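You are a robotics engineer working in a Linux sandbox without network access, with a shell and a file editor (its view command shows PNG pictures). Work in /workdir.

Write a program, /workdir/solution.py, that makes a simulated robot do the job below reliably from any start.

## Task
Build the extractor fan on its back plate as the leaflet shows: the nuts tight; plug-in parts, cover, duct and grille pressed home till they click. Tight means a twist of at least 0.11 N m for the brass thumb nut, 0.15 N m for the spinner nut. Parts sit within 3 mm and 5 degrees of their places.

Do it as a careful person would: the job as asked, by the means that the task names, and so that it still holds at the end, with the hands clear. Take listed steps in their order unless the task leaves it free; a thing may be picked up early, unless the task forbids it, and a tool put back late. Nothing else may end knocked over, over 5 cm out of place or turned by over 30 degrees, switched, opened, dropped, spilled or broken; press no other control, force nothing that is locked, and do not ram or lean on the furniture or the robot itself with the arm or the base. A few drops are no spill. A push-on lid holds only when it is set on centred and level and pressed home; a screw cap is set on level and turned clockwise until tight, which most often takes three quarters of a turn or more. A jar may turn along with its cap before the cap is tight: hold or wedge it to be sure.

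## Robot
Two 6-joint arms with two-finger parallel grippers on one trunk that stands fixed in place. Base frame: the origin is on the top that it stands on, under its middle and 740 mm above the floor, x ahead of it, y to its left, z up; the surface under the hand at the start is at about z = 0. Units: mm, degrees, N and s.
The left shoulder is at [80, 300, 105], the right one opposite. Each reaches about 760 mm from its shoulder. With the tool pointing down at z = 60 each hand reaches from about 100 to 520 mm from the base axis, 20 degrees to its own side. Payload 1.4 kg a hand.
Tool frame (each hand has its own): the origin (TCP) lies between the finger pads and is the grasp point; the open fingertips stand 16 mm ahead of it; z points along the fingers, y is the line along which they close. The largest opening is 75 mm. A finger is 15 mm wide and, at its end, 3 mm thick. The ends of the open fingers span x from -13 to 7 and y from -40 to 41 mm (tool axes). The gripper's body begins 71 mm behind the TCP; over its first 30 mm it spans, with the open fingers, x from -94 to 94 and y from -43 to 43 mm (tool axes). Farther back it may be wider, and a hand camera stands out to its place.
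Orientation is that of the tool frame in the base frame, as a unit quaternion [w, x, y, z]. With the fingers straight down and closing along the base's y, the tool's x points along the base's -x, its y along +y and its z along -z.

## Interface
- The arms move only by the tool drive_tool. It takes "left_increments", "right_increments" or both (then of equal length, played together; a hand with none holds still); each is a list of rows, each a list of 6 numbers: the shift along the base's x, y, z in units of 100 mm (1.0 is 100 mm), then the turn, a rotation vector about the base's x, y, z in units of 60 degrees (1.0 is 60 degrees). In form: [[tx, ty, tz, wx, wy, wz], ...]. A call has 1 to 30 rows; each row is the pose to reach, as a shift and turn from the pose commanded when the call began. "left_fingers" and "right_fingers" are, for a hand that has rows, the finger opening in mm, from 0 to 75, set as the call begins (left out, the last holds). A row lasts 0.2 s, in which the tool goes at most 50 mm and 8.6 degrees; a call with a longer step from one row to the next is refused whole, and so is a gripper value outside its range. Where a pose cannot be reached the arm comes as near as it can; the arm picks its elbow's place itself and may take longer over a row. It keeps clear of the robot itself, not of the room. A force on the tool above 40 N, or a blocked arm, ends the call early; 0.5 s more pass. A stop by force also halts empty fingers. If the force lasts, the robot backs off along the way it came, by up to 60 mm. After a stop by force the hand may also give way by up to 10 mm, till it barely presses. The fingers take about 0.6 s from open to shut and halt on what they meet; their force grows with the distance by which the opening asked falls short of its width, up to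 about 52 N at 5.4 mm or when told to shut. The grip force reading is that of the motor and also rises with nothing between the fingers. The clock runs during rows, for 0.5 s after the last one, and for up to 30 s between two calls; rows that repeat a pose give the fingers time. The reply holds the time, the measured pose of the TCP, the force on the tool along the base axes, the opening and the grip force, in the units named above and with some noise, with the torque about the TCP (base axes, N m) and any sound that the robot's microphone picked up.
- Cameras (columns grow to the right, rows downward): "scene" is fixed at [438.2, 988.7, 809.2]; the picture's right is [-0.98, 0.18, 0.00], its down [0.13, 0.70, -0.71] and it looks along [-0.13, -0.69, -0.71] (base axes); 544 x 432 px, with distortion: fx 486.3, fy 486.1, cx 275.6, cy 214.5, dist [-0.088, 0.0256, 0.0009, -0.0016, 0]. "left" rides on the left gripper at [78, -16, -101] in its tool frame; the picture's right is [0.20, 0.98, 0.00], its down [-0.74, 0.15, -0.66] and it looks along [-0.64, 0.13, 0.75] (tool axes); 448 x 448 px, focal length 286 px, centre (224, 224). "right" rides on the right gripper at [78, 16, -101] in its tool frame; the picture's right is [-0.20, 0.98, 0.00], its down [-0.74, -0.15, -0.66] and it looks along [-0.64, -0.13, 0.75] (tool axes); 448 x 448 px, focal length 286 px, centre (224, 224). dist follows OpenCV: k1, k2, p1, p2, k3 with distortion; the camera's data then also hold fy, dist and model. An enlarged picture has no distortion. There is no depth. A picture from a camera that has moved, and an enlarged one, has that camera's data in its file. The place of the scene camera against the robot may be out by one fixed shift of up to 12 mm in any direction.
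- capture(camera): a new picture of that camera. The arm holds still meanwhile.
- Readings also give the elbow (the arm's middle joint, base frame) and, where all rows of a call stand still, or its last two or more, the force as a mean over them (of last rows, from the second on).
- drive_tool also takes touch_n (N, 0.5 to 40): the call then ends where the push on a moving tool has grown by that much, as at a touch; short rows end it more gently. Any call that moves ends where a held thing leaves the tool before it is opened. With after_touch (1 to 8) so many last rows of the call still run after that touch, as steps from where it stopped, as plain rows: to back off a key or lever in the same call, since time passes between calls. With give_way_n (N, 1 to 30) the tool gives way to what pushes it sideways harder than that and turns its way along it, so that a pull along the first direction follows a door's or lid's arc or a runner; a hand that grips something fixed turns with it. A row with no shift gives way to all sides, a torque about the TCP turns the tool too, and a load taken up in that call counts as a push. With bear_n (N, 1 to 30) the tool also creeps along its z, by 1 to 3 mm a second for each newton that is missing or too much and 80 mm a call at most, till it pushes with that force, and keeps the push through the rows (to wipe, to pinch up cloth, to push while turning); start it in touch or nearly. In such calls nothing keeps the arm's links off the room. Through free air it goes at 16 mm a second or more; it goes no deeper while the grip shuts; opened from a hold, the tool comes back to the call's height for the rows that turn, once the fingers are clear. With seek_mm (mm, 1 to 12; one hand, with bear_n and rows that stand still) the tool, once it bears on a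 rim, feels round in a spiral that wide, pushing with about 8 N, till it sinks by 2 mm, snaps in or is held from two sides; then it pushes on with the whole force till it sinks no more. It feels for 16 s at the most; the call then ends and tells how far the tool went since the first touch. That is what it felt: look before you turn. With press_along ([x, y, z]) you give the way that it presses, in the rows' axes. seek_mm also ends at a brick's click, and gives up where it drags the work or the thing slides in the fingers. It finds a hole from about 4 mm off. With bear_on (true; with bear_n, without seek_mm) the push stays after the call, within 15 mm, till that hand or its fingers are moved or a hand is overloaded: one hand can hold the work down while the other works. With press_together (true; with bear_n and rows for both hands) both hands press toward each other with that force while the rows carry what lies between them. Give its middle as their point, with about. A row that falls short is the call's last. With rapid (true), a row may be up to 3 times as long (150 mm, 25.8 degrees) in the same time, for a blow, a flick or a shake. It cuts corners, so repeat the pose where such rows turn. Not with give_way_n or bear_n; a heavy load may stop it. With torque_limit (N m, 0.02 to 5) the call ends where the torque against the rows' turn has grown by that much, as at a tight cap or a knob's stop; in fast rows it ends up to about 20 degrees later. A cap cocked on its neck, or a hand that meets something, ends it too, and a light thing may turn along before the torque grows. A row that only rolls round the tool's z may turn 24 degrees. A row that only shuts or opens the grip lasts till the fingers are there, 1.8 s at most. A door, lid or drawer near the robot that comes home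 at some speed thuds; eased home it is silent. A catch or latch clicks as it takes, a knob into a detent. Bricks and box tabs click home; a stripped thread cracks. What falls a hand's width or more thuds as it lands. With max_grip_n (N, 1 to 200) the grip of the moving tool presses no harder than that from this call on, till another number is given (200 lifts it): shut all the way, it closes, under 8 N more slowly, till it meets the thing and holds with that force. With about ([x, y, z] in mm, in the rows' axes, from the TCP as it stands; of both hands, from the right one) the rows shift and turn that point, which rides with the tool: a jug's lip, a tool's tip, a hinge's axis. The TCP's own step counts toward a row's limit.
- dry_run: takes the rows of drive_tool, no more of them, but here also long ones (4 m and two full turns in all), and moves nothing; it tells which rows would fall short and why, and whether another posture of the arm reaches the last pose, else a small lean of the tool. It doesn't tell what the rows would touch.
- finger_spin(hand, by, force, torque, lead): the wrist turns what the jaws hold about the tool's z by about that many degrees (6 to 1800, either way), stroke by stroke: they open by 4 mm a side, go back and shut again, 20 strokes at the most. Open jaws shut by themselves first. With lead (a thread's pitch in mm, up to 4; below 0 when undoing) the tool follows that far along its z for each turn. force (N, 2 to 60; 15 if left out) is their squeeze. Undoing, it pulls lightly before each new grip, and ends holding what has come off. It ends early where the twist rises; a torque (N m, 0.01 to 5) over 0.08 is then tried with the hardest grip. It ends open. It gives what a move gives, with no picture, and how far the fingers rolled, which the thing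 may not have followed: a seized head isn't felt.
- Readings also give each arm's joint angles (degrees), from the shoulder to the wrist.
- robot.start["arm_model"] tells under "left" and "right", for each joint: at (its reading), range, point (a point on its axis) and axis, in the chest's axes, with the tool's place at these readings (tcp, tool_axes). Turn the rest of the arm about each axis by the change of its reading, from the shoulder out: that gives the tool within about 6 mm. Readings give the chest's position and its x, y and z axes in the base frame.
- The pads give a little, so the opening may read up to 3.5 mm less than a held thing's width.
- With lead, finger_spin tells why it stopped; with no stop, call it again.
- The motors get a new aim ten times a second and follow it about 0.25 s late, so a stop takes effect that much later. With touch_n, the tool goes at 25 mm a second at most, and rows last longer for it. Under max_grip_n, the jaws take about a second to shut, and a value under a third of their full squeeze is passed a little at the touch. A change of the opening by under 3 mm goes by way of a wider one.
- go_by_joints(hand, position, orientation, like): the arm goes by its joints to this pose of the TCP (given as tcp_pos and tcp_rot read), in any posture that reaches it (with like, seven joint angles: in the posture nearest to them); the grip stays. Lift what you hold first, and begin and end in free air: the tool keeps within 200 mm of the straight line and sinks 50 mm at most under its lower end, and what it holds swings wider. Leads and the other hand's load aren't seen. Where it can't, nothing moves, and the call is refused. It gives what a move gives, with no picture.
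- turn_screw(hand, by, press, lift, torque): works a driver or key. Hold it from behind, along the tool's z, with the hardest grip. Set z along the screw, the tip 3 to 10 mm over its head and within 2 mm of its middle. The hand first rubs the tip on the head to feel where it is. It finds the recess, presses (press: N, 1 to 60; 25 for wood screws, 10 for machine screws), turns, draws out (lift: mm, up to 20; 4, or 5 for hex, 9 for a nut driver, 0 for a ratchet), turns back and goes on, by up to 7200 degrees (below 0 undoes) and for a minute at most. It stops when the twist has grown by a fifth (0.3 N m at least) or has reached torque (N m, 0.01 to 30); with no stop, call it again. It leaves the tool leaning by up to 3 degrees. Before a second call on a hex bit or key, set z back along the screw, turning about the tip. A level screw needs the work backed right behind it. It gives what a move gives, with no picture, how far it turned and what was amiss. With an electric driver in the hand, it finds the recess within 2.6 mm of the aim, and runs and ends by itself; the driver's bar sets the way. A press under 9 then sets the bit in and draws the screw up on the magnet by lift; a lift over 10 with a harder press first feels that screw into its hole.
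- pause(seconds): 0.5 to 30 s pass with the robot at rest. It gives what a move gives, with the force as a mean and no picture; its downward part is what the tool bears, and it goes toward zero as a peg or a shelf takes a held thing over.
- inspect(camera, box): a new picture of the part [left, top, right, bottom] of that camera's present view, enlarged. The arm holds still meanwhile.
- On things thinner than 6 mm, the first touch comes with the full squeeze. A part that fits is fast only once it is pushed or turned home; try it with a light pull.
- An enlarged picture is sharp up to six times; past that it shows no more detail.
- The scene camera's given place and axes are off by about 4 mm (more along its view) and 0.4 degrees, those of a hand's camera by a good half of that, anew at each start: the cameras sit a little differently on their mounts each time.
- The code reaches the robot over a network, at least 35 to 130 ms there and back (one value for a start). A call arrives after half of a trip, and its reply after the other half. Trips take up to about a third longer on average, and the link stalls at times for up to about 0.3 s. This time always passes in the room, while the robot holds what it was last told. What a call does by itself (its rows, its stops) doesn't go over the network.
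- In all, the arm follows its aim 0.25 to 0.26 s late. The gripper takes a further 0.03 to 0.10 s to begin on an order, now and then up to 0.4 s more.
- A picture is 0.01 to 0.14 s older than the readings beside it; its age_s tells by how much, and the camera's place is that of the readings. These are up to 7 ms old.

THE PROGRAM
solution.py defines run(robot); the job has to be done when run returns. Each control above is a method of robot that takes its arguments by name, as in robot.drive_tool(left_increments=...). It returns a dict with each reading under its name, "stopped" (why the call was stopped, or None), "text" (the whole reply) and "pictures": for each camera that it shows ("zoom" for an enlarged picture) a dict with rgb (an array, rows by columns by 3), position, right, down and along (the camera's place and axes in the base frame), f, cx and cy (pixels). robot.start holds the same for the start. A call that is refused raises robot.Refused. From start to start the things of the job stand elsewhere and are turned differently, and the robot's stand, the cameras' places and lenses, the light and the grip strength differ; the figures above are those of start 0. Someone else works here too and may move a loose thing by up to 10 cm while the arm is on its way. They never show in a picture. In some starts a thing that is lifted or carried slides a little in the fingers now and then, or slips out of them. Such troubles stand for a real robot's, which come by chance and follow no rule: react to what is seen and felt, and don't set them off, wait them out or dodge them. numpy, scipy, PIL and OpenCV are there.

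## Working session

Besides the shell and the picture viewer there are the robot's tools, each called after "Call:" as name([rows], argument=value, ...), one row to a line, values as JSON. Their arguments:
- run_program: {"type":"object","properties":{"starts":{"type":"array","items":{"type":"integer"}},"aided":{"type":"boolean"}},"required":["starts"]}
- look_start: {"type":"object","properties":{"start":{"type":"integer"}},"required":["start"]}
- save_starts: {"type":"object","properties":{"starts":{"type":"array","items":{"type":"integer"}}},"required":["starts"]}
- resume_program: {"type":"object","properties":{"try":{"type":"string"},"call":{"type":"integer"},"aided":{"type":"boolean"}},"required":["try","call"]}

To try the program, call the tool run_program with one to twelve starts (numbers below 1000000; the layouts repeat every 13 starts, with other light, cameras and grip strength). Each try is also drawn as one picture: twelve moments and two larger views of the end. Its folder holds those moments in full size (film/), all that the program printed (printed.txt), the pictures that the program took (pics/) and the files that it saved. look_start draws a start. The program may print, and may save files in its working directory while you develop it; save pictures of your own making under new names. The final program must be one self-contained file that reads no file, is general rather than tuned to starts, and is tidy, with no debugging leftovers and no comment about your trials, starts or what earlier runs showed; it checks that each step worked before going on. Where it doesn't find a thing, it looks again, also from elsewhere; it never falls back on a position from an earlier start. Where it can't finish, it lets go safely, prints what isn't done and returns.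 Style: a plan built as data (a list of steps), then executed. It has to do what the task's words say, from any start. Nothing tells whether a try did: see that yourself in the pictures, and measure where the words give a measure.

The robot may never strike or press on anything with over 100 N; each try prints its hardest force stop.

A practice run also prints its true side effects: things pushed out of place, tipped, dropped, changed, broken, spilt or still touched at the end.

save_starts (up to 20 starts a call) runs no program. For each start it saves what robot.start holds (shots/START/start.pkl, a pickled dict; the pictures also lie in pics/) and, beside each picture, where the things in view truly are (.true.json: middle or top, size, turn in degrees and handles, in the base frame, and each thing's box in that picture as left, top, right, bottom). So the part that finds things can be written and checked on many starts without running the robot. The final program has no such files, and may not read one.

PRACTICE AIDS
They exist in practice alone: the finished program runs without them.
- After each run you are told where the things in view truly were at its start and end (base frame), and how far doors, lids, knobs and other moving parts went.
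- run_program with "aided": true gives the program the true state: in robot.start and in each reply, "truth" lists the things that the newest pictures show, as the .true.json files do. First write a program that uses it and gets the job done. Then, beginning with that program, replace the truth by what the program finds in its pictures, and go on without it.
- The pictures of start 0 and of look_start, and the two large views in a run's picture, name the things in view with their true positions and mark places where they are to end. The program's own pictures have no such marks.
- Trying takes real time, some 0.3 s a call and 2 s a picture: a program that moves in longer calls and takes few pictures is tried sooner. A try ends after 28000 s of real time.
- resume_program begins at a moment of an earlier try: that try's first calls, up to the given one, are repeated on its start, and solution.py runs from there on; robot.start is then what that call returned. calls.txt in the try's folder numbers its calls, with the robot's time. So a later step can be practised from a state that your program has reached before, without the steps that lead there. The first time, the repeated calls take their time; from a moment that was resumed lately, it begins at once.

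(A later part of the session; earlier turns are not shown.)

```bash
cd /workdir && grep "stroke\|reply" runs/035_start7/log.txt | cut -c1-150 | head -42; for s in 3 8 6; do echo "== $s"; grep -v "    look" runs/035_start$s/log.txt | cut -c1-160 | awk '/STEP 3/{p=1} p' | grep -v "stroke\|reply\|trim" | head -60; done
```

```text
  440     stroke {'max_grip_n': 24.58823529411765} z 66.2 q6 -79 w 15.0 g 25.3 Mz 0.1 [([455.0, 68.0, 48.0], 98.0, 0)]
  452     stroke {'max_grip_n': 24.58823529411765} z 65.9 q6 -79 w 14.9 g 22.2 Mz 0.08 [([455.0, 68.0, 47.0], -41.0, 0)]
  464     stroke {'max_grip_n': 24.58823529411765} z 65.5 q6 -79 w 16.0 g 21.2 Mz 0.08 [([455.0, 68.0, 47.0], 169.0, 0)]
  476     stroke {'max_grip_n': 24.58823529411765} z 66.3 q6 -79 w 15.9 g 21.2 Mz 0.06 [([455.0, 68.0, 46.0], 15.0, 0)]
  488     stroke {'max_grip_n': 24.58823529411765} z 65.3 q6 -79 w 15.1 g 23.3 Mz 0.02 [([455.0, 68.0, 46.0], -130.0, 0)]
  500     stroke {'max_grip_n': 24.58823529411765} z 64.3 q6 -79 w 15.9 g 21.6 Mz 0.07 [([455.0, 68.0, 46.0], 80.0, 0)]
  512     stroke {'max_grip_n': 24.58823529411765} z 63.4 q6 -79 w 15.5 g 20.6 Mz 0.06 [([455.0, 68.0, 45.0], -74.0, 0)]
  524     stroke {'max_grip_n': 24.58823529411765} z 63.4 q6 -79 w 14.8 g 23.2 Mz 0.1 [([455.0, 68.0, 45.0], 141.0, 0)]
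  536     stroke {'max_grip_n': 24.58823529411765} z 63.4 q6 -79 w 15.7 g 21.2 Mz 0.04 [([455.0, 68.0, 44.0], -10.0, 0)]
  548     stroke {'max_grip_n': 24.58823529411765} z 63.1 q6 -79 w 15.6 g 21.1 Mz 0.07 [([455.0, 68.0, 44.0], -163.0, 0)]
  560     stroke {'max_grip_n': 24.58823529411765} z 61.8 q6 -79 w 14.9 g 20.7 Mz 0.14 [([455.0, 68.0, 44.0], 50.0, 0)]
  572     stroke {'max_grip_n': 24.58823529411765} z 62.3 q6 -79 w 15.9 g 20.8 Mz 0.06 [([455.0, 68.0, 43.0], -100.0, 0)]
  584     stroke {'max_grip_n': 24.58823529411765} z 62.2 q6 -79 w 15.7 g 21.1 Mz 0.08 [([455.0, 68.0, 43.0], 106.0, 0)]
  596     stroke {'max_grip_n': 24.58823529411765} z 61.1 q6 -79 w 15.1 g 21.5 Mz 0.1 [([455.0, 68.0, 42.0], -40.0, 0)]
  606     stroke {'max_grip_n': 24.58823529411765} z 60.9 q6 -27 w 15.9 g 20.9 Mz 0.07 [([455.0, 68.0, 42.0], -140.0, 0)]
  610     stroke {'max_grip_n': 200} z 60.8 q6 -37 w 15.8 g 59.7 Mz 0.09 [([455.0, 68.0, 42.0], -149.0, 0)]
  612     stroke {'max_grip_n': 200} z 60.7 q6 -46 w 15.8 g 60.2 Mz 0.09 [([455.0, 68.0, 42.0], -159.0, 0)]
  614     stroke {'max_grip_n': 200} z 60.8 q6 -56 w 15.8 g 60.4 Mz 0.07 [([455.0, 68.0, 42.0], -168.0, 0)]
  617     stroke {'max_grip_n': 200} z 60.9 q6 -66 w 15.8 g 60.2 Mz 0.1 [([455.0, 68.0, 42.0], -177.0, 0)]
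  619     stroke {'max_grip_n': 200} z 61.0 q6 -76 w 15.8 g 59.9 Mz 0.13 [([455.0, 68.0, 42.0], 173.0, 0)]
  628     stroke {'max_grip_n': 200} z 61.3 q6 63 w 15.5 g 59.8 Mz 0.19 [([455.0, 68.0, 42.0], 164.0, 0)]
  630     stroke {'max_grip_n': 200} z 61.1 q6 54 w 15.5 g 60.1 Mz 0.3 [([455.0, 68.0, 42.0], 155.0, 0)]
  632     stroke {'max_grip_n': 200} z 61.1 q6 51 w 15.5 g 60.2 Mz 0.3 [([455.0, 68.0, 42.0], 152.0, 0)]
  634     stroke {'max_grip_n': 200} z 61.1 q6 48 w 15.5 g 60.1 Mz 0.39 [([455.0, 68.0, 42.0], 149.0, 0)]
  688     stroke {'max_grip_n': 24.58823529411765} z 69.7 q6 -111 w 15.3 g 26.1 Mz 0.04 [([436.0, 142.0, 48.0], -152.0, 0)]
  704     stroke {'max_grip_n': 24.58823529411765} z 64.3 q6 -111 w 15.3 g 23.3 Mz 0.09 [([436.0, 142.0, 47.0], -15.0, 0)]
  720     stroke {'max_grip_n': 24.58823529411765} z 64.1 q6 -112 w 15.6 g 21.3 Mz 0.07 [([436.0, 142.0, 46.0], 125.0, 0)]
  735     stroke {'max_grip_n': 24.58823529411765} z 63.3 q6 -111 w 15.9 g 21.0 Mz 0.05 [([436.0, 142.0, 46.0], -91.0, 0)]
  751     stroke {'max_grip_n': 24.58823529411765} z 63.0 q6 -111 w 15.9 g 22.1 Mz 0.08 [([436.0, 141.0, 45.0], 55.0, 0)]
  767     stroke {'max_grip_n': 24.58823529411765} z 62.6 q6 -111 w 15.1 g 23.4 Mz 0.1 [([436.0, 141.0, 45.0], -154.0, 0)]
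  782     stroke {'max_grip_n': 24.58823529411765} z 62.0 q6 -111 w 14.9 g 22.7 Mz 0.06 [([436.0, 141.0, 44.0], -17.0, 0)]
  798     stroke {'max_grip_n': 24.58823529411765} z 61.3 q6 -111 w 14.6 g 22.5 Mz 0.07 [([436.0, 141.0, 43.0], 119.0, 0)]
  814     stroke {'max_grip_n': 24.58823529411765} z 60.7 q6 -111 w 15.3 g 21.6 Mz 0.05 [([436.0, 141.0, 43.0], -105.0, 0)]
  830     stroke {'max_grip_n': 24.58823529411765} z 59.8 q6 -111 w 15.6 g 20.6 Mz 0.08 [([436.0, 141.0, 42.0], 37.0, 0)]
  842     stroke {'max_grip_n': 24.58823529411765} z 60.4 q6 12 w 16.0 g 21.7 Mz 0.11 [([436.0, 141.0, 42.0], -45.0, 0)]
  845     stroke {'max_grip_n': 200} z 60.3 q6 3 w 15.8 g 60.5 Mz 0.21 [([436.0, 141.0, 42.0], -53.0, 0)]
  847     stroke {'max_grip_n': 200} z 60.3 q6 -1 w 15.8 g 59.8 Mz 0.23 [([436.0, 141.0, 42.0], -57.0, 0)]
  849     stroke {'max_grip_n': 200} z 60.3 q6 -4 w 15.8 g 59.9 Mz 0.3 [([436.0, 141.0, 42.0], -60.0, 0)]
  851     stroke {'max_grip_n': 200} z 60.3 q6 -8 w 15.8 g 60.4 Mz 0.33 [([436.0, 141.0, 42.0], -63.0, 0)]
== 3
  333 STEP 3 motor
  333   pick left motor [195.  90.] tilt 0 skew 0
  338    loose motor m 0.65 640 moved [ 1.9  1.3 -0.7  0.3 -0.3  0.1] d019
  350    held w 41.2 m 0.69 off [-0.5  0.8 -0.3 -0.4 -0.7  0. ] d020
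  358    sight m 0.90 754 jump [-0.3 -0.8  0.9] held 0.67 rel [ 2.1  0.5 31.6] lean [-0.6 -0.4] yaw -0.5 d021
  360    sight m 0.91 658 jump [0.  0.4 0. ] held 0.59 rel [ 0.7 -0.9 19.7] lean [-0.2  0. ] yaw -0.1 d022
  367    sight m 0.90 662 jump [0.3 0.4 0. ] held 0.60 rel [-0.7  0.2 18.2] lean [0.1 0.3] yaw -0.1 d023
  377    push to 7 3 N -> rel [ 1.9 -0.6  1.1] F [2.4, -1.5, 0.5] clicks 0 w 41.2
  379    push to 0.0 3 N -> rel [ 1.4 -0.5 -1.3] F [0.7, -0.8, 4.6] clicks 0 w 41.2
  385    sight m 0.89 912 jump [0.2 0.4 0.1] d024
  385    fitted? motor m 0.61 896 off [-0.3 -0.5 -0.8 -0.4  0.2 -0.1] sd [0.1 0.  0.1 0.1 0.1 0.1]
  385 PRINT fitted: motor
  385 STEP 11 impeller
  391   pick right impeller [ 208. -337.] tilt 0 skew 0
  395    loose impeller m 0.95 323 moved [-1.6 -1.6  2.2 -0.2  0.1 -0.4] d025
  412    held w 37.7 m 0.98 off [-0.3  0.9  0.  -0.3 -0.5  0.5] d026
  412   put_down right impeller
  436    put at [199. 140.]
  447   pick left impeller [199. 140.] tilt -15 skew 0
  451    loose impeller m 0.94 318 moved [-2.1  0.2  0.4  0.1 -0.1 -0.1] d027
  471    held w 36.1 m 0.89 off [-0.9  0.6 -0.8 -0.3 -0.8 -0.7] d028
  476    sight m 0.96 594 jump [-0.2 -0.9  0.5] held 0.93 rel [-1.2  1.8 46.7] lean [0.3 0.5] yaw 0.2 d029
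  476    fitted? motor m 0.71 326 off [-0.2 -0.4  0.   0.   0.  -0.4] sd [0.1 0.1 0.1 0.1 0.1 0.1]
  478    sight m 0.95 616 jump [0.7 0.8 0.1] held 0.91 rel [ 0.5  0.3 44.7] lean [0.3 0.3] yaw -0.2 d030
  484    sight m 0.95 613 jump [ 0.   0.6 -0.4] held 0.92 rel [ 0.5  0.  45. ] lean [-0.1  0. ] yaw -0.2 d031
  494    push to 34 3 N -> rel [-0.9 -0.8 22.9] F [6.7, -4.3, 2.3] clicks 0 w 36.1
  497    push to 0.0 3 N -> rel [-0.8 -0.8  0.4] F [6.0, -3.4, 5.3] clicks 0 w 36.1
  503    sight m 0.94 646 jump [-0.1 -0.4  0.4] d032
  503    fitted? impeller m 0.86 539 off [ 0.5 -1.2  0.4 -0.1 -0.2  0. ] sd [0.1 0.1 0.1 0.1 0.1 0.1]
  503 PRINT fitted: impeller
  503 STEP 12 spinner nut
  508   pick right spinner nut [501. -54.] tilt 8 skew 0
  517    loose spinner nut m 0.79 77 moved [ 1.1 -0.4  4.6  0.   0.   1.4] d033
  529    WATCH m 0.18 best 0.24 moved [0. 0. 0. 0. 0. 0.] d034
  529    held w 24.9 m 0.50 off [ 0.6 -1.8  1.3  0.2 -0.3 -0.1] d035
  529   put_down right spinner nut
  535    WATCH m 0.12 best 0.42 moved [ -2.8   3.2   6.6   0.2 -10.9   0. ] d036
  545    put at [201. 117.]
  554   pick left spinner nut [201. 117.] tilt -15 skew 0
  560    loose spinner nut m 0.64 59 moved [-1.9 -0.1 -1.4  0.   0.   0.2] d037
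  576    held w 24.7 m 0.64 off [-0.5  0.9 -1.1  0.1  1.6 -0.2] d038
  580    sight m 0.96 358 jump [ 0.3 -0.2  0. ] held 0.48 rel [ 0.9  0.7 22.5] lean [0.2 0. ] yaw -0.5 d039
  580    fitted? motor m 0.77 108 off [ 0.   0.1  0.   0.   0.  -0.2] sd [0.1 0.2 0.1 0.1 0.1 0.2]
  582    sight m 0.96 367 jump [0.1 0.  0.2] held 0.49 rel [ 1.   0.1 17.4] lean [0.1 0. ] yaw -0.4 d040
  588    sight m 0.95 363 jump [-0.2  0.2  0.1] held 0.51 rel [-0.1 -0.4 16.3] lean [0.  0.5] yaw -0.5 d041
  596    push to 7 3 N -> rel [-0.7 -0.9  6. ] F [6.8, -2.9, 6.9] clicks 0 w 24.7
  802    sight m 0.95 648 jump [ 0.5 -0.3  0.2] d042
  802    fitted? spinner nut m 0.82 184 off [ 0.3  1.2 -1.2  0.1  0.   0. ] sd [0.1 0.2 0.3 0.4 0.4 2.9]
  802 PRINT fitted: spinner nut
  802 STEP 13 duct
  802   pick left duct [639. 212.] tilt -31 skew 0
  809    loose duct m 0.91 135 moved [ 1.3 -1.1  1.2  0.  -0.3  3.5] d043
  833    held w 3.0 m 0.96 off [ 2.9  0.8 -1.3  0.2 -1.1 -0.5] d044
  837    WATCH m 0.44 best 0.52 moved [0. 0. 0. 0. 0. 0.] d045
  837    sight m 1.00 14 jump [0.4 0.3 0.4] held 0.44 rel [-0.7 -0.7 94.7] lean [0.1 0.4] yaw 0.1 d046
  841    sight m 0.98 79 jump [ 0.1 -0.9  0.4] held 0.78 rel [ 0.3  0.8 18.6] lean [0.3 0.3] yaw 0.1 d047
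  843    sight m 0.97 89 jump [ 0.1 -0.3  0.1] held 0.70 rel [ 0.7  1.2 10.2] lean [0.2 0.2] yaw 0.1 d048
  846    WATCH m 0.66 best 0.68 moved [0. 0. 0. 0. 0. 0.] d049
  846    sight m 0.97 93 jump [-0.1  0.  -0.1] held 0.66 rel [0.8 0.2 9.6] lean [-0.3  0.4] yaw 0.1 d050
  850    push to 0 4 N -> rel [-0.4  1.5 -2.8] F [3.9, -0.8, 8.7] clicks 1 w 3.0
== 8
  356 STEP 3 motor
  356   pick left motor [ 387. -158.] tilt -24 skew 0
  365    loose motor m 0.63 538 moved [ 1.5 -1.2 -2.6  0.1  0.   0. ] d019
  391    held w 40.8 m 0.58 off [ 1.  -0.7  0.8 -0.2  1.6 -0.5] d020
  396    sight m 0.88 1171 jump [0.4 0.5 0.1] held 0.54 rel [-2.2  1.8 30.5] lean [ 0.6 -0.8] yaw 0.4 d021
  399    sight m 0.88 1022 jump [-0.3 -0.1  0.3] held 0.46 rel [-1.3  2.1 17. ] lean [ 0.7 -0.8] yaw 0.3 d022
  414    sight m 0.87 1038 jump [-0.1 -0.2 -0.2] held 0.47 rel [ 1.1 -0.1 18.7] lean [-0.7  0.4] yaw -0.0 d023
  420    push to 7 3 N -> rel [-1.2  1.2  3.6] F [1.6, 0.6, 1.2] clicks 0 w 40.8
  422    push to 0.0 3 N -> rel [-0.8  1.1 -1.2] F [-0.8, -0.1, 6.6] clicks 0 w 40.8
  428    sight m 0.87 1255 jump [0.1 0.2 0. ] d024
  428    fitted? motor m 0.62 918 off [-0.3 -0.7 -0.1 -0.1  0.  -0.3] sd [0.1 0.1 0.1 0.2 0.1 0.1]
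  428 PRINT fitted: motor
  428 STEP 11 impeller
  428   pick left impeller [366. -19.] tilt 0 skew 0
  436    loose impeller m 0.94 311 moved [ 1.2  0.  -1.  -0.1  0.1 -0.2] d025
  450    held w 38.2 m 0.91 off [-1.1 -1.  -0.7  0.6 -0.1  0.3] d026
  460    sight m 0.91 550 jump [-1.2  1.9 -0.7] held 0.89 rel [ 0.9  3.3 52. ] lean [ 0.  -0.1] yaw 0.4 d027
  460    fitted? motor m 0.67 288 off [-0.2 -0.5  0.   0.   0.  -0.4] sd [0.1 0.1 0.1 0.1 0.1 0.1]
  462    sight m 0.91 566 jump [ 0.1 -0.4  0. ] held 0.92 rel [-0.1  0.4 45.7] lean [-0.2  0.1] yaw 0.2 d028
  468    sight m 0.92 561 jump [ 0.  -0.1 -0.3] held 0.91 rel [-0.1  0.1 47.3] lean [ 0.5 -0.7] yaw -0.1 d029
  472    push to 34 3 N -> rel [ 1.3  0.8 28. ] F [6.1, -1.7, 2.0] clicks 0 w 38.2
  475    push to 0.0 3 N -> rel [ 0.9  0.5 -0.4] F [2.1, -1.6, 9.3] clicks 0 w 38.2
  481    sight m 0.91 912 jump [-0.1  0.2  0.3] d030
  481    fitted? impeller m 0.90 532 off [ 0.3 -0.2  0.7  0.   0.3 -0.2] sd [0.  0.1 0.1 0.1 0.1 0.1]
  481 PRINT fitted: impeller
  481 STEP 12 spinner nut
  481   pick left spinner nut [250. 246.] tilt -15 skew 0
  490    loose spinner nut m 0.73 75 moved [ 1.9  1.8 -1.2  0.   0.   0.4] d031
  508    held w 24.8 m 0.56 off [-0.4 -0.5 -0.2  0.3 -0.7 -0.1] d032
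  512    sight m 0.95 655 jump [ 0.1  0.3 -0.6] held 0.79 rel [ 0.  -0.4 23.1] lean [-0.4  0. ] yaw 0.7 d033
  512    fitted? motor m 0.70 124 off [ 0.4 -0.1  0.   0.   0.   0.1] sd [0.1 0.1 0.1 0.1 0.1 0.3]
  515    sight m 0.95 659 jump [ 0.   0.1 -0.1] held 0.82 rel [ 0.8 -0.1 16.8] lean [ 0.1 -0.1] yaw 0.7 d034
  522    sight m 0.95 671 jump [ 0.  -0.3  0.2] held 0.80 rel [-0.2  0.2 14.7] lean [-0.3  0. ] yaw 0.8 d035
  528    push to 7 3 N -> rel [ 1.  -0.3  5.8] F [5.0, -0.7, 4.5] clicks 0 w 24.8
  742 TROUBLE Trouble('the spinner nut does not get tight') ['install', 'screw']
  742 PRINT spinner nut: the spinner nut does not get tight
  742 STEP 12 spinner nut
  954 TROUBLE Trouble('no spinner nut is to be seen') ['install', 'fetch', 'find']
  954 PRINT spinner nut: no spinner nut is to be seen
  954 TIME LIMIT
  954 END cpu 116 330 calls 112 pics 229 MB
== 6
  332 STEP 3 motor
  332   pick left motor [385. -90.] tilt 8 skew 0
  338    loose motor m 0.76 532 moved [-2.5 -0.2 -3.5  0.3  0.1  0.1] d019
  353    held w 40.6 m 0.72 off [-0.9  0.2  2.1 -0.3 -0.9  0. ] d020
  358    sight m 0.31 839 jump [0. 0. 0.] held 0.63 rel [-1.1 -1.6 30.9] lean [ 0.1 -0.2] yaw -0.0 d021
  361    sight m 0.22 866 jump [0. 0. 0.] held 0.66 rel [-0.6 -0.1 20. ] lean [ 0.  -0.1] yaw 0.0 d022
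  364    sight m 0.27 863 jump [0. 0. 0.] held 0.64 rel [ 0.2 -0.3 17.6] lean [-0.8  0.3] yaw -0.1 d023
  368    push to 7 3 N -> rel [ 1.1  0.4 11.4] F [1.6, -1.1, 8.3] clicks 0 w 40.6
  372    sight m 0.27 863 jump [0. 0. 0.] held 0.76 rel [-1.5  1.1 17.5] lean [ 0.  -0.4] yaw -0.1 d024
  377    sight m 0.27 859 jump [0. 0. 0.] held 0.65 rel [ 0.1 -0.5 18.9] lean [-0.6  0. ] yaw -0.2 d025
  385    push to 7 3 N -> rel [ 1.   0.2 11.5] F [7.1, -2.1, 12.1] clicks 0 w 40.6
  389    sight m 0.28 862 jump [0. 0. 0.] held 0.73 rel [ 0.1  1.4 16.4] lean [ 0.2 -0.2] yaw 0.0 d026
  401    sight m 0.26 859 jump [0. 0. 0.] held 0.62 rel [ 1.3 -0.3 18.9] lean [-0.4  0.5] yaw 0.1 d027
  405    push to 7 3 N -> rel [ 1.2 -0.9 11.8] F [7.7, -1.3, 10.8] clicks 0 w 40.6
  409    sight m 0.27 863 jump [0. 0. 0.] held 0.69 rel [-0.5  0.2 18.1] lean [ 0.3 -0.2] yaw -0.0 d028
  419    sight m 0.27 857 jump [0. 0. 0.] held 0.62 rel [ 0.7 -1.1 17.8] lean [0.1 0.1] yaw -0.0 d029
  424    push to 7 3 N -> rel [ 1.7 -1.6 12.4] F [7.0, -1.3, 8.6] clicks 0 w 40.6
  427    sight m 0.24 853 jump [0. 0. 0.] held 0.73 rel [-1.1  2.  17. ] lean [ 0.4 -0.4] yaw 0.2 d030
  435    sight m 0.27 864 jump [0. 0. 0.] held 0.67 rel [ 0.4  0.5 17.6] lean [-0.1  0. ] yaw 0.1 d031
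  440    push to 7 3 N -> rel [ 0.6 -0.2 11.4] F [8.0, -1.2, 11.3] clicks 0 w 40.6
  443    sight m 0.28 861 jump [0. 0. 0.] held 0.68 rel [-2.4  1.7 15.7] lean [ 0.8 -0.5] yaw 0.1 d032
  452    sight m 0.27 865 jump [0. 0. 0.] held 0.60 rel [-1.1 -0.7 18.6] lean [0.  0.2] yaw 0.0 d033
  457    push to 7 3 N -> rel [ 0.2  0.2 11.4] F [5.1, -1.7, 9.2] clicks 0 w 40.6
  460    sight m 0.27 854 jump [0. 0. 0.] held 0.62 rel [ 0.5  0.7 16. ] lean [ 0.4 -0.4] yaw 0.1 d034
  469    sight m 0.26 840 jump [0. 0. 0.] held 0.60 rel [ 2.4 -0.4 19.3] lean [-0.6  0.3] yaw 0.0 d035
  473    push to 7 3 N -> rel [ 1.9 -0.8 11.9] F [7.0, -0.5, 11.2] clicks 0 w 40.6
  477 TROUBLE Trouble('the motor does not go in') ['install', 'insert']
  477 PRINT motor: the motor does not go in
  477   put_down left motor
  499    put at [359. -80.]
  499 STEP 3 motor
  499   pick left motor [359. -80.] tilt 0 skew 0
  513    loose motor m 0.71 632 moved [ 0.5 -0.2 -3.5  0.2  0.   0.5] d036
  525    held w 40.8 m 0.70 off [1.  0.  0.1 0.2 0.  0. ] d037
  530    sight m 0.93 915 jump [-2.9  1.6 -1.1] held 0.62 rel [-3.6  1.8 32.2] lean [0.2 0.1] yaw 0.2 d038
  532    sight m 0.96 860 jump [ 0.   0.  -0.1] held 0.60 rel [ 0.2  1.3 17.8] lean [-0.1  0. ] yaw 0.0 d039
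  541    sight m 0.96 828 jump [ 0.2 -1.8 -0.2] held 0.62 rel [ 0.5 -1.6 18.5] lean [0.1 0.4] yaw 0.0 d040
  546    push to 7 3 N -> rel [-0.1 -1.3  1.8] F [2.9, 0.1, 0.4] clicks 0 w 40.8
  548    push to 0.0 3 N -> rel [ 0.3 -0.7 -1.1] F [1.1, 1.4, 5.0] clicks 0 w 40.8
  554    sight m 0.93 999 jump [-0.1  0.4  0.1] d041
  554    fitted? motor m 0.70 898 off [-0.7  0.6 -0.6  0.5  0.1  0.1] sd [0.  0.  0.1 0.1 0.1 0. ]
  554 PRINT fitted: motor
  554 STEP 11 impeller
  554   pick left impeller [508.  18.] tilt 8 skew 0
  566    loose impeller m 0.93 315 moved [ 1.2 -2.8 -2.   0.2  0.   0. ] d042
  577    held w 38.8 m 0.94 off [ 0.2 -0.2  3.4  0.4  0.5 -0.2] d043
  589    sight m 0.88 454 jump [-2.2  1.  -1.1] held 0.92 rel [ 0.2  0.8 51.3] lean [ 0.4 -0.2] yaw -0.7 d044
  589    fitted? motor m 0.53 149 off [-0.7  0.2  0.   0.   0.   0.4] sd [0.1 0.1 0.1 0.1 0.1 0.2]
  592    sight m 0.89 452 jump [-0.1  0.1  0. ] held 0.93 rel [-0.8  0.1 47.2] lean [0.3 0.2] yaw -0.1 d045
  606    sight m 0.87 442 jump [-0.5 -0.4 -0.3] held 0.94 rel [ 0.2  0.2 45.4] lean [ 0.  -0.1] yaw -0.1 d046
  610    push to 34 3 N -> rel [-1.4  0.6 29.1] F [6.4, -0.1, 2.3] clicks 0 w 38.8
  613    push to 0.0 3 N -> rel [-0.9  0.3 -1.1] F [1.4, -1.5, 6.1] clicks 0 w 38.8
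  619    sight m 0.88 521 jump [-0.7  0.4  0.2] d047
  619    fitted? impeller m 0.92 529 off [-0.1  0.4  0.7  0.2 -0.4  0. ] sd [0.1 0.  0.1 0.1 0.1 0. ]
  619 PRINT fitted: impeller
  619 STEP 12 spinner nut
  619   pick left spinner nut [228. 190.] tilt -15 skew 0
  627    loose spinner nut m 0.67 70 moved [ 0.   1.3 -1.2  0.   0.   0.4] d048
  641    held w 24.4 m 0.61 off [ 0.5  0.2  0.2  0.2  1.4 -0.3] d049
  645    sight m 0.95 637 jump [-0.3  1.  -1.1] held 0.90 rel [-1.4 -0.9 24.4] lean [-0.6 -0.2] yaw 0.2 d050
```

```bash
cd /workdir && for s in 3 8 6; do echo "== $s"; grep "stroke\|reply" runs/035_start$s/log.txt | cut -c1-170 | sed "s/{'max_grip_n': \([0-9]*\)[.0-9]*}/\1/" | head -45; done; tail -5 runs/035_start3/log.txt
```

```text
== 3
  602     stroke 21 z 111.1 q6 -88 w 25.0 g 22.0 Mz 0.08 [([425.0, 99.0, 103.0], -124.0, 0)]
  615     stroke 21 z 111.2 q6 -88 w 25.2 g 19.6 Mz 0.05 [([425.0, 99.0, 103.0], 65.0, 0)]
  629     stroke 21 z 111.3 q6 -88 w 25.1 g 19.1 Mz 0.09 [([425.0, 99.0, 102.0], -107.0, 1)]
  642     stroke 21 z 109.9 q6 -88 w 24.8 g 18.6 Mz 0.05 [([425.0, 99.0, 102.0], 81.0, 1)]
  656     stroke 21 z 110.7 q6 -88 w 24.9 g 18.3 Mz 0.05 [([425.0, 99.0, 101.0], -91.0, 0)]
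  669     stroke 21 z 109.1 q6 -88 w 24.8 g 18.9 Mz 0.03 [([425.0, 99.0, 100.0], 97.0, 0)]
  683     stroke 21 z 108.0 q6 -88 w 25.1 g 19.1 Mz 0.06 [([425.0, 99.0, 100.0], -75.0, 0)]
  696     stroke 21 z 107.9 q6 -88 w 25.2 g 18.6 Mz 0.06 [([425.0, 99.0, 99.0], 113.0, 0)]
  710     stroke 21 z 107.2 q6 -88 w 24.9 g 18.9 Mz 0.09 [([424.0, 99.0, 98.0], -59.0, 0)]
  723     stroke 21 z 106.9 q6 -88 w 24.8 g 18.4 Mz 0.09 [([425.0, 99.0, 98.0], 129.0, 1)]
  736     stroke 21 z 105.3 q6 -88 w 24.6 g 19.0 Mz 0.07 [([425.0, 99.0, 97.0], -43.0, 0)]
  750     stroke 21 z 104.8 q6 -88 w 24.6 g 18.8 Mz 0.03 [([425.0, 99.0, 97.0], 145.0, 0)]
  758     stroke 21 z 105.9 q6 66 w 25.6 g 18.9 Mz 0.08 [([424.0, 99.0, 97.0], 127.0, 0)]
  762     stroke 200 z 105.9 q6 56 w 25.0 g 49.8 Mz 0.07 [([424.0, 99.0, 96.0], 118.0, 0)]
  764     stroke 200 z 105.9 q6 46 w 25.0 g 48.7 Mz 0.09 [([424.0, 99.0, 96.0], 108.0, 0)]
  766     stroke 200 z 105.8 q6 37 w 25.0 g 48.9 Mz 0.1 [([424.0, 99.0, 96.0], 98.0, 0)]
  769     stroke 200 z 105.6 q6 27 w 25.0 g 49.3 Mz 0.07 [([424.0, 99.0, 96.0], 88.0, 0)]
  771     stroke 200 z 105.6 q6 17 w 25.0 g 49.2 Mz 0.1 [([424.0, 99.0, 96.0], 78.0, 0)]
  773     stroke 200 z 105.5 q6 7 w 25.0 g 49.2 Mz 0.12 [([424.0, 99.0, 96.0], 68.0, 0)]
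  775     stroke 200 z 105.3 q6 -2 w 25.0 g 48.7 Mz 0.12 [([424.0, 99.0, 96.0], 58.0, 0)]
  778     stroke 200 z 105.2 q6 -12 w 25.0 g 49.2 Mz 0.09 [([424.0, 99.0, 96.0], 48.0, 0)]
  782     stroke 21 z 104.8 q6 -87 w 25.3 g 22.5 Mz 0.1 [([424.0, 99.0, 96.0], -26.0, 0)]
  793     stroke 21 z 104.8 q6 -20 w 25.3 g 19.3 Mz 0.22 [([424.0, 99.0, 96.0], -44.0, 0)]
  796     stroke 200 z 104.8 q6 -27 w 24.5 g 49.2 Mz 0.51 [([424.0, 99.0, 96.0], -50.0, 0)]
  850       reply left w 3.0 [429.3 157.9 109. ] F [3.9, -0.8, 8.7] | None | ['heard: snap']
== 8
  546     stroke 21 z 114.4 q6 -70 w 25.1 g 21.5 Mz -0.07 [([343.0, 224.0, 107.0], -18.0, 9)]
  550     stroke 21 z 115.1 q6 -71 w 27.6 g 19.1 Mz -0.12 [([365.0, 219.0, 108.0], -15.0, 26)]
  555     stroke 21 z 115.7 q6 -72 w 28.3 g 19.4 Mz -0.09 [([368.0, 219.0, 108.0], -11.0, 28)]
  560     stroke 21 z 115.6 q6 -72 w 28.0 g 19.4 Mz -0.14 [([369.0, 219.0, 108.0], -8.0, 29)]
  565     stroke 21 z 115.6 q6 -72 w 28.4 g 18.6 Mz -0.1 [([369.0, 219.0, 108.0], -5.0, 29)]
  570     stroke 21 z 115.8 q6 -71 w 28.3 g 19.5 Mz -0.11 [([369.0, 219.0, 108.0], -2.0, 29)]
  575     stroke 21 z 115.5 q6 -71 w 28.5 g 19.0 Mz -0.13 [([368.0, 219.0, 108.0], 1.0, 29)]
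  580     stroke 21 z 115.7 q6 -71 w 28.3 g 19.1 Mz -0.04 [([369.0, 219.0, 108.0], 4.0, 29)]
  585     stroke 21 z 115.6 q6 -71 w 28.2 g 17.7 Mz -0.07 [([369.0, 219.0, 108.0], 7.0, 29)]
  590     stroke 21 z 115.4 q6 -71 w 27.3 g 19.8 Mz -0.1 [([369.0, 219.0, 108.0], 8.0, 29)]
  595     stroke 21 z 115.7 q6 -71 w 27.1 g 19.3 Mz -0.09 [([369.0, 219.0, 108.0], 8.0, 29)]
  600     stroke 21 z 115.8 q6 -72 w 27.1 g 19.9 Mz -0.1 [([369.0, 219.0, 108.0], 8.0, 29)]
  605     stroke 21 z 115.5 q6 -71 w 27.0 g 21.4 Mz -0.05 [([369.0, 219.0, 108.0], 8.0, 29)]
  610     stroke 21 z 115.4 q6 -71 w 26.9 g 18.6 Mz -0.09 [([369.0, 219.0, 108.0], 9.0, 29)]
  615     stroke 21 z 115.3 q6 -71 w 27.0 g 18.4 Mz -0.09 [([369.0, 219.0, 108.0], 8.0, 29)]
  620     stroke 21 z 115.3 q6 -71 w 26.4 g 20.9 Mz -0.07 [([368.0, 219.0, 108.0], 9.0, 28)]
  626     stroke 21 z 115.1 q6 -71 w 25.8 g 20.8 Mz -0.06 [([367.0, 219.0, 108.0], 9.0, 28)]
  631     stroke 21 z 115.3 q6 -71 w 26.5 g 20.8 Mz -0.1 [([368.0, 219.0, 108.0], 10.0, 28)]
  636     stroke 21 z 115.0 q6 -71 w 26.2 g 20.1 Mz -0.05 [([366.0, 219.0, 109.0], 10.0, 27)]
  642     stroke 21 z 115.0 q6 -71 w 25.7 g 20.4 Mz -0.05 [([366.0, 219.0, 109.0], 10.0, 27)]
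  647     stroke 21 z 115.0 q6 -71 w 26.2 g 20.1 Mz -0.06 [([367.0, 219.0, 108.0], 10.0, 27)]
  653     stroke 21 z 115.2 q6 -71 w 26.0 g 19.8 Mz -0.03 [([367.0, 219.0, 108.0], 10.0, 28)]
  659     stroke 21 z 115.2 q6 -71 w 25.8 g 19.4 Mz -0.03 [([366.0, 219.0, 109.0], 10.0, 27)]
  664     stroke 21 z 115.0 q6 -71 w 25.5 g 20.0 Mz -0.08 [([365.0, 220.0, 109.0], 11.0, 26)]
  669     stroke 21 z 114.7 q6 -71 w 25.4 g 20.1 Mz -0.05 [([366.0, 219.0, 109.0], 11.0, 27)]
  675     stroke 21 z 114.9 q6 -71 w 25.0 g 19.6 Mz -0.04 [([365.0, 220.0, 109.0], 11.0, 26)]
  680     stroke 21 z 114.9 q6 -71 w 25.2 g 19.6 Mz -0.05 [([365.0, 220.0, 109.0], 11.0, 26)]
  686     stroke 21 z 114.8 q6 -71 w 25.0 g 18.9 Mz -0.04 [([365.0, 220.0, 109.0], 11.0, 26)]
  691     stroke 21 z 114.7 q6 -71 w 24.6 g 19.4 Mz -0.05 [([365.0, 220.0, 109.0], 11.0, 26)]
  696     stroke 21 z 114.8 q6 -71 w 24.7 g 19.5 Mz -0.01 [([365.0, 220.0, 109.0], 11.0, 26)]
  702     stroke 21 z 114.6 q6 -71 w 24.2 g 18.8 Mz -0.01 [([364.0, 220.0, 109.0], 12.0, 25)]
  707     stroke 21 z 114.5 q6 -71 w 24.4 g 18.2 Mz -0.02 [([364.0, 220.0, 109.0], 12.0, 25)]
  712     stroke 21 z 114.9 q6 -71 w 24.3 g 21.6 Mz -0.02 [([364.0, 220.0, 109.0], 12.0, 25)]
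  716     stroke 21 z 115.0 q6 -71 w 23.9 g 20.5 Mz -0.07 [([364.0, 220.0, 109.0], 12.0, 25)]
  722     stroke 21 z 115.6 q6 -71 w 17.8 g 10.8 Mz 0.03 [([365.0, 222.0, 110.0], 27.0, 26)]
  727     stroke 200 z 114.1 q6 -85 w 0.1 g 40.5 Mz 0.08 [([368.0, 229.0, 113.0], 53.0, 28)]
  734     stroke 200 z 108.5 q6 -87 w 0.0 g 40.4 Mz 0.07 []
== 6
  679     stroke 21 z 116.0 q6 -69 w 24.8 g 20.1 Mz -0.08 [([344.0, 228.0, 109.0], 172.0, 10)]
  684     stroke 21 z 116.3 q6 -69 w 28.8 g 19.0 Mz -0.11 [([365.0, 219.0, 108.0], 178.0, 26)]
  689     stroke 21 z 116.8 q6 -70 w 28.8 g 19.3 Mz -0.14 [([370.0, 218.0, 108.0], -177.0, 30)]
  694     stroke 21 z 116.7 q6 -70 w 28.9 g 18.9 Mz -0.15 [([370.0, 218.0, 108.0], -174.0, 30)]
  698     stroke 21 z 116.7 q6 -69 w 29.1 g 18.8 Mz -0.1 [([371.0, 218.0, 108.0], -170.0, 30)]
  703     stroke 21 z 116.6 q6 -70 w 28.8 g 18.5 Mz -0.13 [([371.0, 218.0, 108.0], -166.0, 31)]
  708     stroke 21 z 116.6 q6 -70 w 28.9 g 18.2 Mz -0.15 [([371.0, 218.0, 108.0], -162.0, 30)]
  713     stroke 21 z 116.5 q6 -69 w 28.6 g 19.5 Mz -0.13 [([370.0, 218.0, 108.0], -158.0, 30)]
  718     stroke 21 z 116.3 q6 -70 w 28.1 g 19.9 Mz -0.12 [([370.0, 218.0, 108.0], -153.0, 30)]
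  723     stroke 21 z 116.1 q6 -69 w 27.9 g 20.5 Mz -0.11 [([371.0, 218.0, 108.0], -149.0, 30)]
  727     stroke 21 z 116.3 q6 -69 w 28.2 g 19.6 Mz -0.11 [([370.0, 218.0, 108.0], -146.0, 30)]
  732     stroke 21 z 116.3 q6 -70 w 27.9 g 19.9 Mz -0.12 [([370.0, 219.0, 108.0], -145.0, 30)]
  737     stroke 21 z 116.2 q6 -70 w 28.1 g 19.6 Mz -0.11 [([370.0, 219.0, 108.0], -144.0, 30)]
  742     stroke 21 z 116.1 q6 -70 w 28.1 g 18.7 Mz -0.1 [([370.0, 219.0, 108.0], -143.0, 30)]
  747     stroke 21 z 116.3 q6 -70 w 28.4 g 19.9 Mz -0.13 [([370.0, 219.0, 108.0], -140.0, 30)]
  752     stroke 21 z 116.1 q6 -70 w 28.1 g 18.2 Mz -0.1 [([370.0, 218.0, 108.0], -138.0, 30)]
  756     stroke 21 z 116.2 q6 -69 w 28.5 g 20.0 Mz -0.11 [([370.0, 218.0, 108.0], -137.0, 30)]
  761     stroke 21 z 116.2 q6 -69 w 28.0 g 19.5 Mz -0.1 [([370.0, 219.0, 108.0], -136.0, 30)]
  766     stroke 21 z 116.2 q6 -70 w 28.5 g 18.6 Mz -0.12 [([370.0, 219.0, 108.0], -135.0, 30)]
  771     stroke 21 z 116.2 q6 -69 w 28.3 g 17.5 Mz -0.08 [([370.0, 219.0, 108.0], -131.0, 30)]
  776     stroke 21 z 116.4 q6 -69 w 28.5 g 18.2 Mz -0.09 [([370.0, 219.0, 108.0], -129.0, 30)]
  780     stroke 21 z 116.1 q6 -69 w 28.4 g 19.5 Mz -0.06 [([370.0, 219.0, 108.0], -126.0, 30)]
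  786     stroke 21 z 115.9 q6 -69 w 27.9 g 19.7 Mz -0.08 [([370.0, 219.0, 108.0], -124.0, 30)]
  791     stroke 21 z 116.3 q6 -69 w 27.1 g 18.7 Mz -0.1 [([369.0, 219.0, 108.0], -124.0, 29)]
  795     stroke 21 z 116.0 q6 -69 w 27.0 g 18.8 Mz -0.07 [([369.0, 219.0, 108.0], -124.0, 29)]
  800     stroke 21 z 116.3 q6 -69 w 26.8 g 18.7 Mz -0.05 [([369.0, 219.0, 108.0], -123.0, 29)]
  805     stroke 21 z 116.3 q6 -69 w 26.6 g 18.0 Mz -0.08 [([369.0, 219.0, 108.0], -123.0, 29)]
  810     stroke 21 z 116.1 q6 -69 w 26.4 g 18.7 Mz -0.03 [([368.0, 219.0, 108.0], -123.0, 28)]
  815     stroke 21 z 115.9 q6 -69 w 26.4 g 18.9 Mz -0.04 [([369.0, 219.0, 108.0], -123.0, 29)]
  820     stroke 21 z 115.7 q6 -69 w 26.1 g 20.2 Mz -0.05 [([368.0, 219.0, 108.0], -123.0, 28)]
  824     stroke 21 z 115.9 q6 -69 w 26.1 g 17.9 Mz -0.08 [([368.0, 219.0, 109.0], -123.0, 28)]
  829     stroke 21 z 116.1 q6 -69 w 25.7 g 20.1 Mz -0.05 [([367.0, 219.0, 109.0], -122.0, 28)]
  834     stroke 21 z 115.5 q6 -69 w 25.6 g 20.6 Mz -0.03 [([367.0, 219.0, 109.0], -122.0, 27)]
  839     stroke 21 z 115.6 q6 -69 w 25.2 g 20.1 Mz -0.05 [([366.0, 220.0, 109.0], -122.0, 27)]
  844     stroke 21 z 115.6 q6 -69 w 24.6 g 20.0 Mz -0.04 [([366.0, 220.0, 109.0], -122.0, 27)]
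  849     stroke 21 z 115.7 q6 -69 w 25.0 g 19.9 Mz -0.1 [([366.0, 220.0, 109.0], -122.0, 27)]
  854     stroke 21 z 115.4 q6 -69 w 25.3 g 19.2 Mz -0.02 [([366.0, 220.0, 109.0], -122.0, 27)]
  859     stroke 21 z 115.8 q6 -69 w 24.3 g 19.3 Mz -0.08 [([366.0, 220.0, 109.0], -122.0, 27)]
  864     stroke 21 z 115.8 q6 -69 w 24.4 g 19.5 Mz -0.04 [([366.0, 220.0, 109.0], -121.0, 27)]
  868     stroke 21 z 115.5 q6 -69 w 24.1 g 19.0 Mz -0.01 [([366.0, 220.0, 109.0], -121.0, 27)]
  873     stroke 21 z 115.4 q6 -69 w 24.1 g 18.5 Mz -0.05 [([365.0, 220.0, 109.0], -121.0, 26)]
  878     stroke 21 z 115.7 q6 -69 w 23.8 g 19.4 Mz -0.02 [([366.0, 220.0, 109.0], -121.0, 27)]
  883     stroke 21 z 115.8 q6 -69 w 23.3 g 18.9 Mz -0.03 [([365.0, 221.0, 109.0], -121.0, 26)]
  888     stroke 21 z 115.9 q6 -69 w 22.8 g 19.0 Mz -0.01 [([365.0, 221.0, 109.0], -121.0, 26)]
  892     stroke 21 z 115.9 q6 -69 w 22.7 g 19.5 Mz 0.01 [([364.0, 221.0, 109.0], -120.0, 25)]
  857    sight m 0.89 141 jump [0.1 0.7 0. ] d051
  857    fitted? duct m 0.75 239 off [-0.5  0.3 -0.3  0.  -0.3 -1.5] sd [0.4 0.3 0.2 0.3 0.1 1.5]
  857 PRINT fitted: duct
  857 TIME LIMIT
  857 END cpu 85 335 calls 102 pics 221 MB
```

View /workdir/runs/035_start8/film.png

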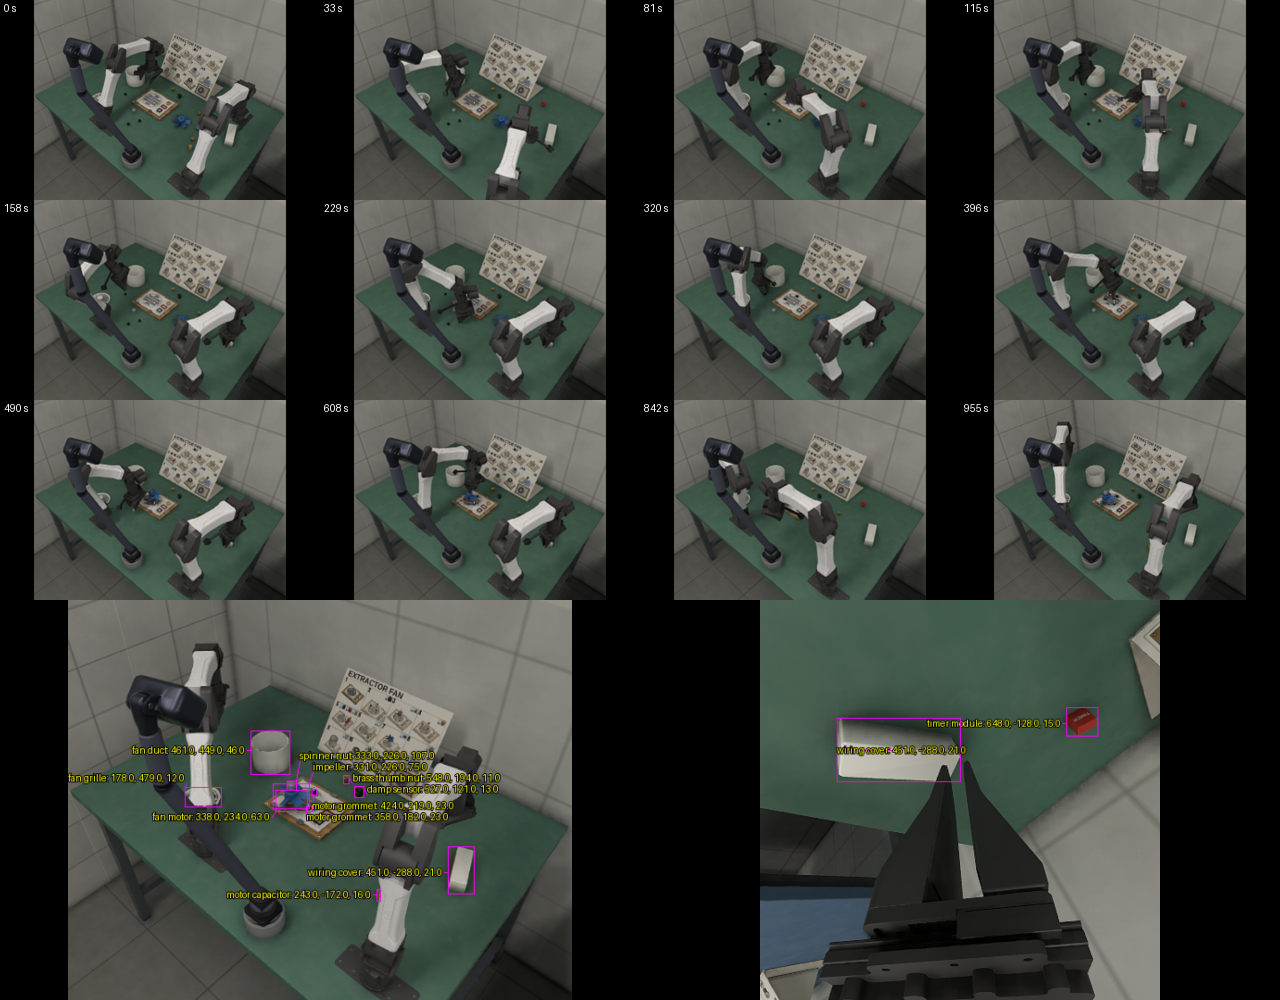

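```bash
cd /workdir && for s in 1 10; do echo "== $s"; grep -v "    look" runs/035_start$s/log.txt | cut -c1-170 | awk '/STEP 9/{p=1} p' | grep -v "stroke\|trim" | head -48; done
```

```text
== 1
  364 STEP 9 capacitor
  368   pick right capacitor [ 487. -127.] tilt 0 skew 0
  376    loose capacitor m 0.97 94 moved [-1.7  3.  -0.5  0.   0.  -0.1] d015
  393    held w 16.4 m 0.96 off [ 1.8  0.1 -1.4 -0.3  0.7  0.5] d016
  393   put_down right capacitor
  408    put at [199. -61.]
  414   pick left capacitor [199. -61.] tilt 0 skew 0
  419    loose capacitor m 0.97 95 moved [-2.8  0.7 -2.6  0.1 -0.1 -3.5] d017
  428    held w 16.7 m 0.94 off [-1.   0.2  0.2 -0.1 -0.4  0.2] d018
  434    sight m 0.89 606 jump [-1.9  0.6 -2.8] held 0.83 rel [ 0.8  0.6 21. ] lean [-0.4 -0.1] yaw -0.2 d019
  436    sight m 0.89 586 jump [-0.2 -0.3  0.1] held 0.90 rel [ 0.8  0.6 11.8] lean [-0.3  0. ] yaw -0.2 d020
  439    sight m 0.88 584 jump [-0.1 -0.5 -0.3] held 0.90 rel [ 1.2  0.6 11.7] lean [-0.3  0. ] yaw -0.2 d021
  450       reply left w 16.7 [418.6 223.8  45.2] F [0.5, 0.7, 8.6] | None | ['heard: snap']
  450    push to 0 4 N -> rel [ 0.3  0.8 -1. ] F [0.5, 0.7, 8.6] clicks 1 w 16.7
  456    sight m 0.91 596 jump [-0.3  1.2  0.6] d022
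  456    fitted? capacitor m 0.88 146 off [ 0.1  0.5 -0.7 -0.3  0.   0. ] sd [0.4 0.2 0.5 0.4 0.4 3. ]
  456 PRINT fitted: capacitor
  456 STEP 10 cover
  460   pick left cover [655. -28.] tilt -56 skew 24
  466    loose cover m 0.02 129 moved [-21.9  10.9  -0.2   0.    0.    0.2] d023
  466     notice pic 67 + - cover(655,-28|0.29)
  466 TROUBLE Trouble('the cover is not where it was') ['install', 'fetch', 'bring_near', 'pick']
  466 PRINT cover: the cover is not where it was
  466 STEP 10 cover
  472     notice pic 68 + cover(652,-29|0.74) -
  484   pick left cover [652. -29.] tilt -56 skew 24
  491    loose cover m 0.02 142 moved [-19.2  14.4  -1.    0.    0.   -0.1] d024
  491 TROUBLE Trouble('the cover is not where it was') ['install', 'fetch', 'bring_near', 'pick']
  491 PRINT cover: the cover is not where it was
  491 SKIPPED cover
  491 PRINT fitted: cover
  491 STEP 13 duct
  491   pick left duct [459. 532.] tilt -15 skew 0
  500    loose duct m 0.89 173 moved [-0.6  1.4 -2.3  0.2  0.1  1.4] d025
  512    held w 3.3 m 0.92 off [ 2.5  0.2  1.4  0.2 -0.1 -1.1] d026
  516    WATCH m 0.11 best 0.72 moved [ 1.8  0.   4.  -0.3  0.   0.1] d027
  516    sight m 0.87 150 jump [ 0.7  0.8 -0.5] held 0.11 rel [-1.8 -1.5 92.1] lean [0.2 0.1] yaw 0.3 d028
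  520    sight m 0.87 435 jump [-0.6 -0.8 -0.3] held 0.62 rel [-0.5  1.5 19.3] lean [ 0.1 -0.1] yaw 0.2 d029
  523    WATCH m 0.43 best 0.53 moved [0. 0. 0. 0. 0. 0.] d030
  523    sight m 0.80 458 jump [0.  0.1 0.2] held 0.43 rel [-0.2 -0.1  9.8] lean [-0.1 -0.1] yaw 0.3 d031
  532    WATCH m 0.43 best 0.49 moved [0. 0. 0. 0. 0. 0.] d032
  532    sight m 0.79 450 jump [0.1 0.1 0. ] held 0.43 rel [0.3 0.6 9.7] lean [-0.3 -0.3] yaw 0.1 d033
  540       reply left w 2.5 [363.6 377.9 113.7] F [4.2, 0.1, 5.2] | None | ['heard: snap']
  540    push to 0 4 N -> rel [-1.  -0.1 -2.1] F [4.2, 0.1, 5.2] clicks 1 w 2.5
  546    sight m 0.83 594 jump [ 0.1  0.4 -0.2] d034
  546    fitted? duct m 0.84 260 off [-0.2  0.1 -0.3  0.3 -0.1 -0.8] sd [0.4 0.4 0.2 0.3 0.2 1.2]
  546 PRINT fitted: duct
  546 STEP 14 grille
== 10
  271 STEP 9 capacitor
  271   pick left capacitor [306. 149.] tilt 0 skew 0
  276    loose capacitor m 0.96 95 moved [ 0.8  0.4 -0.9  0.1  0.   0.4] d013
  287    held w 16.6 m 0.96 off [-1.3  0.1 -2.2 -0.3  0.  -0.3] d014
  295    sight m 0.88 487 jump [-0.4  0.3 -0.7] held 0.89 rel [-1.8 -0.7 18.8] lean [0.1 0.1] yaw 0.5 d015
  298    sight m 0.86 471 jump [-0.6 -0.8  0.1] held 0.91 rel [-1.5  0.8 11.8] lean [ 0.1 -0.2] yaw 0.4 d016
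  305    sight m 0.87 468 jump [ 0.9  1.2 -0.1] held 0.92 rel [ 1.1  1.7 11.7] lean [ 0.  -0.2] yaw 0.1 d017
  311       reply left w 16.6 [420.6  37.3  44.5] F [2.9, -2.8, 9.4] | None | ['heard: snap']
  311    push to 0 4 N -> rel [ 2.2  0.4 -1.6] F [2.9, -2.8, 9.4] clicks 1 w 16.6
  317    sight m 0.88 453 jump [-0.7 -0.5  0.3] d018
  317    fitted? capacitor m 0.96 143 off [ 0.7  0.  -1.   0.   0.3 -0.1] sd [0.4 0.2 0.5 0.4 0.4 3. ]
  317 PRINT fitted: capacitor
  317 STEP 10 cover
  317   pick left cover [ 239. -233.] tilt -31 skew 0
  326    loose cover m 0.90 174 moved [-0.5 -0.3 -0.2  0.1 -0.2 -0.3] d019
  340    held w 43.6 m 0.88 off [-8.1 -0.9 -5.9  1.  -2.4 -0.3] d020
  349    WATCH m 0.37 best 0.50 moved [0. 0. 0. 0. 0. 0.] d021
  349    sight m 0.81 981 jump [-0.2 -0.6  0. ] held 0.37 rel [ 4.5 -1.9 28.1] lean [-2.   0.8] yaw 0.5 d022
  351    WATCH m 0.38 best 0.31 moved [0. 0. 0. 0. 0. 0.] d023
  351    sight m 0.75 716 jump [0.2 0.4 0. ] held 0.38 rel [ 3.7 -9.   6.8] lean [-1.6  1.6] yaw -0.0 d024
  354    WATCH m 0.41 best 0.54 moved [0. 0. 0. 0. 0. 0.] d025
  354    sight m 0.74 763 jump [-0.3 -0.4 -0.3] held 0.41 rel [  4.5 -12.5   7.8] lean [-1.7  2.5] yaw -0.0 d026
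  357       reply left w 43.6 [363.1  99.3  53.8] F [-0.8, 2.8, 11.5] | None | ['heard: pop']
  368    WATCH m 0.39 best 0.58 moved [0. 0. 0. 0. 0. 0.] d027
  368    sight m 0.74 761 jump [ 0.2 -0.5  0.2] held 0.39 rel [  4.9 -13.5   9.2] lean [-1.8  3.8] yaw 0.0 d028
  386    push to 0 4 N -> rel [  6.4 -12.5   7. ] F [-6.1, 3.8, 17.5] clicks 0 w 43.6
  388    push to 0 8 N -> rel [  4.9 -10.9   1.9] F [-2.5, 2.9, 22.9] clicks 0 w 43.6
  390    push to 0 12 N -> rel [ 6.3 -6.5 -1.8] F [-3.7, 3.1, 24.2] clicks 0 w 43.6
  392    push to 0 17 N -> rel [ 5.4 -5.5 -2.8] F [-4.1, 3.8, 29.7] clicks 0 w 43.6
  394       reply left w 43.6 [361.9 101.2  50. ] F [-0.7, 0.4, 5.4] | stopped in row 6 (left hand): the arm was blocked; the commanded pose is now the measured one | ['s
  396       reply left w 43.6 [363.9  99.8  53.1] F [-1.2, 0.6, 3.4] | None | ['stops so far: 1']
  396 TROUBLE Trouble('the left arm was stopped: stopped in row 6 (left hand): the arm was blocked; the commanded pose is now the measured one') ['install', 'insert', 'si
  396 PRINT cover: the left arm was stopped: stopped in row 6 (left hand): the arm was blocked; the commanded pose is now the measured one
  396   put_down left cover
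  396 PRINT cover: the left arm has no clear way
  396   put_down left cover
  396 PRINT cover: the left arm has no clear way
  396   put_down left cover
  396 PRINT cover: the left arm has no clear way
  396   put_down left cover
  396 PRINT cover: the left arm has no clear way
  396   put_down left cover
  396 PRINT cover: the left arm has no clear way
  396   put_down left cover
  396 PRINT cover: the left arm has no clear way
  396   put_down left cover
  396 PRINT cover: the left arm has no clear way
  396   put_down left cover
```

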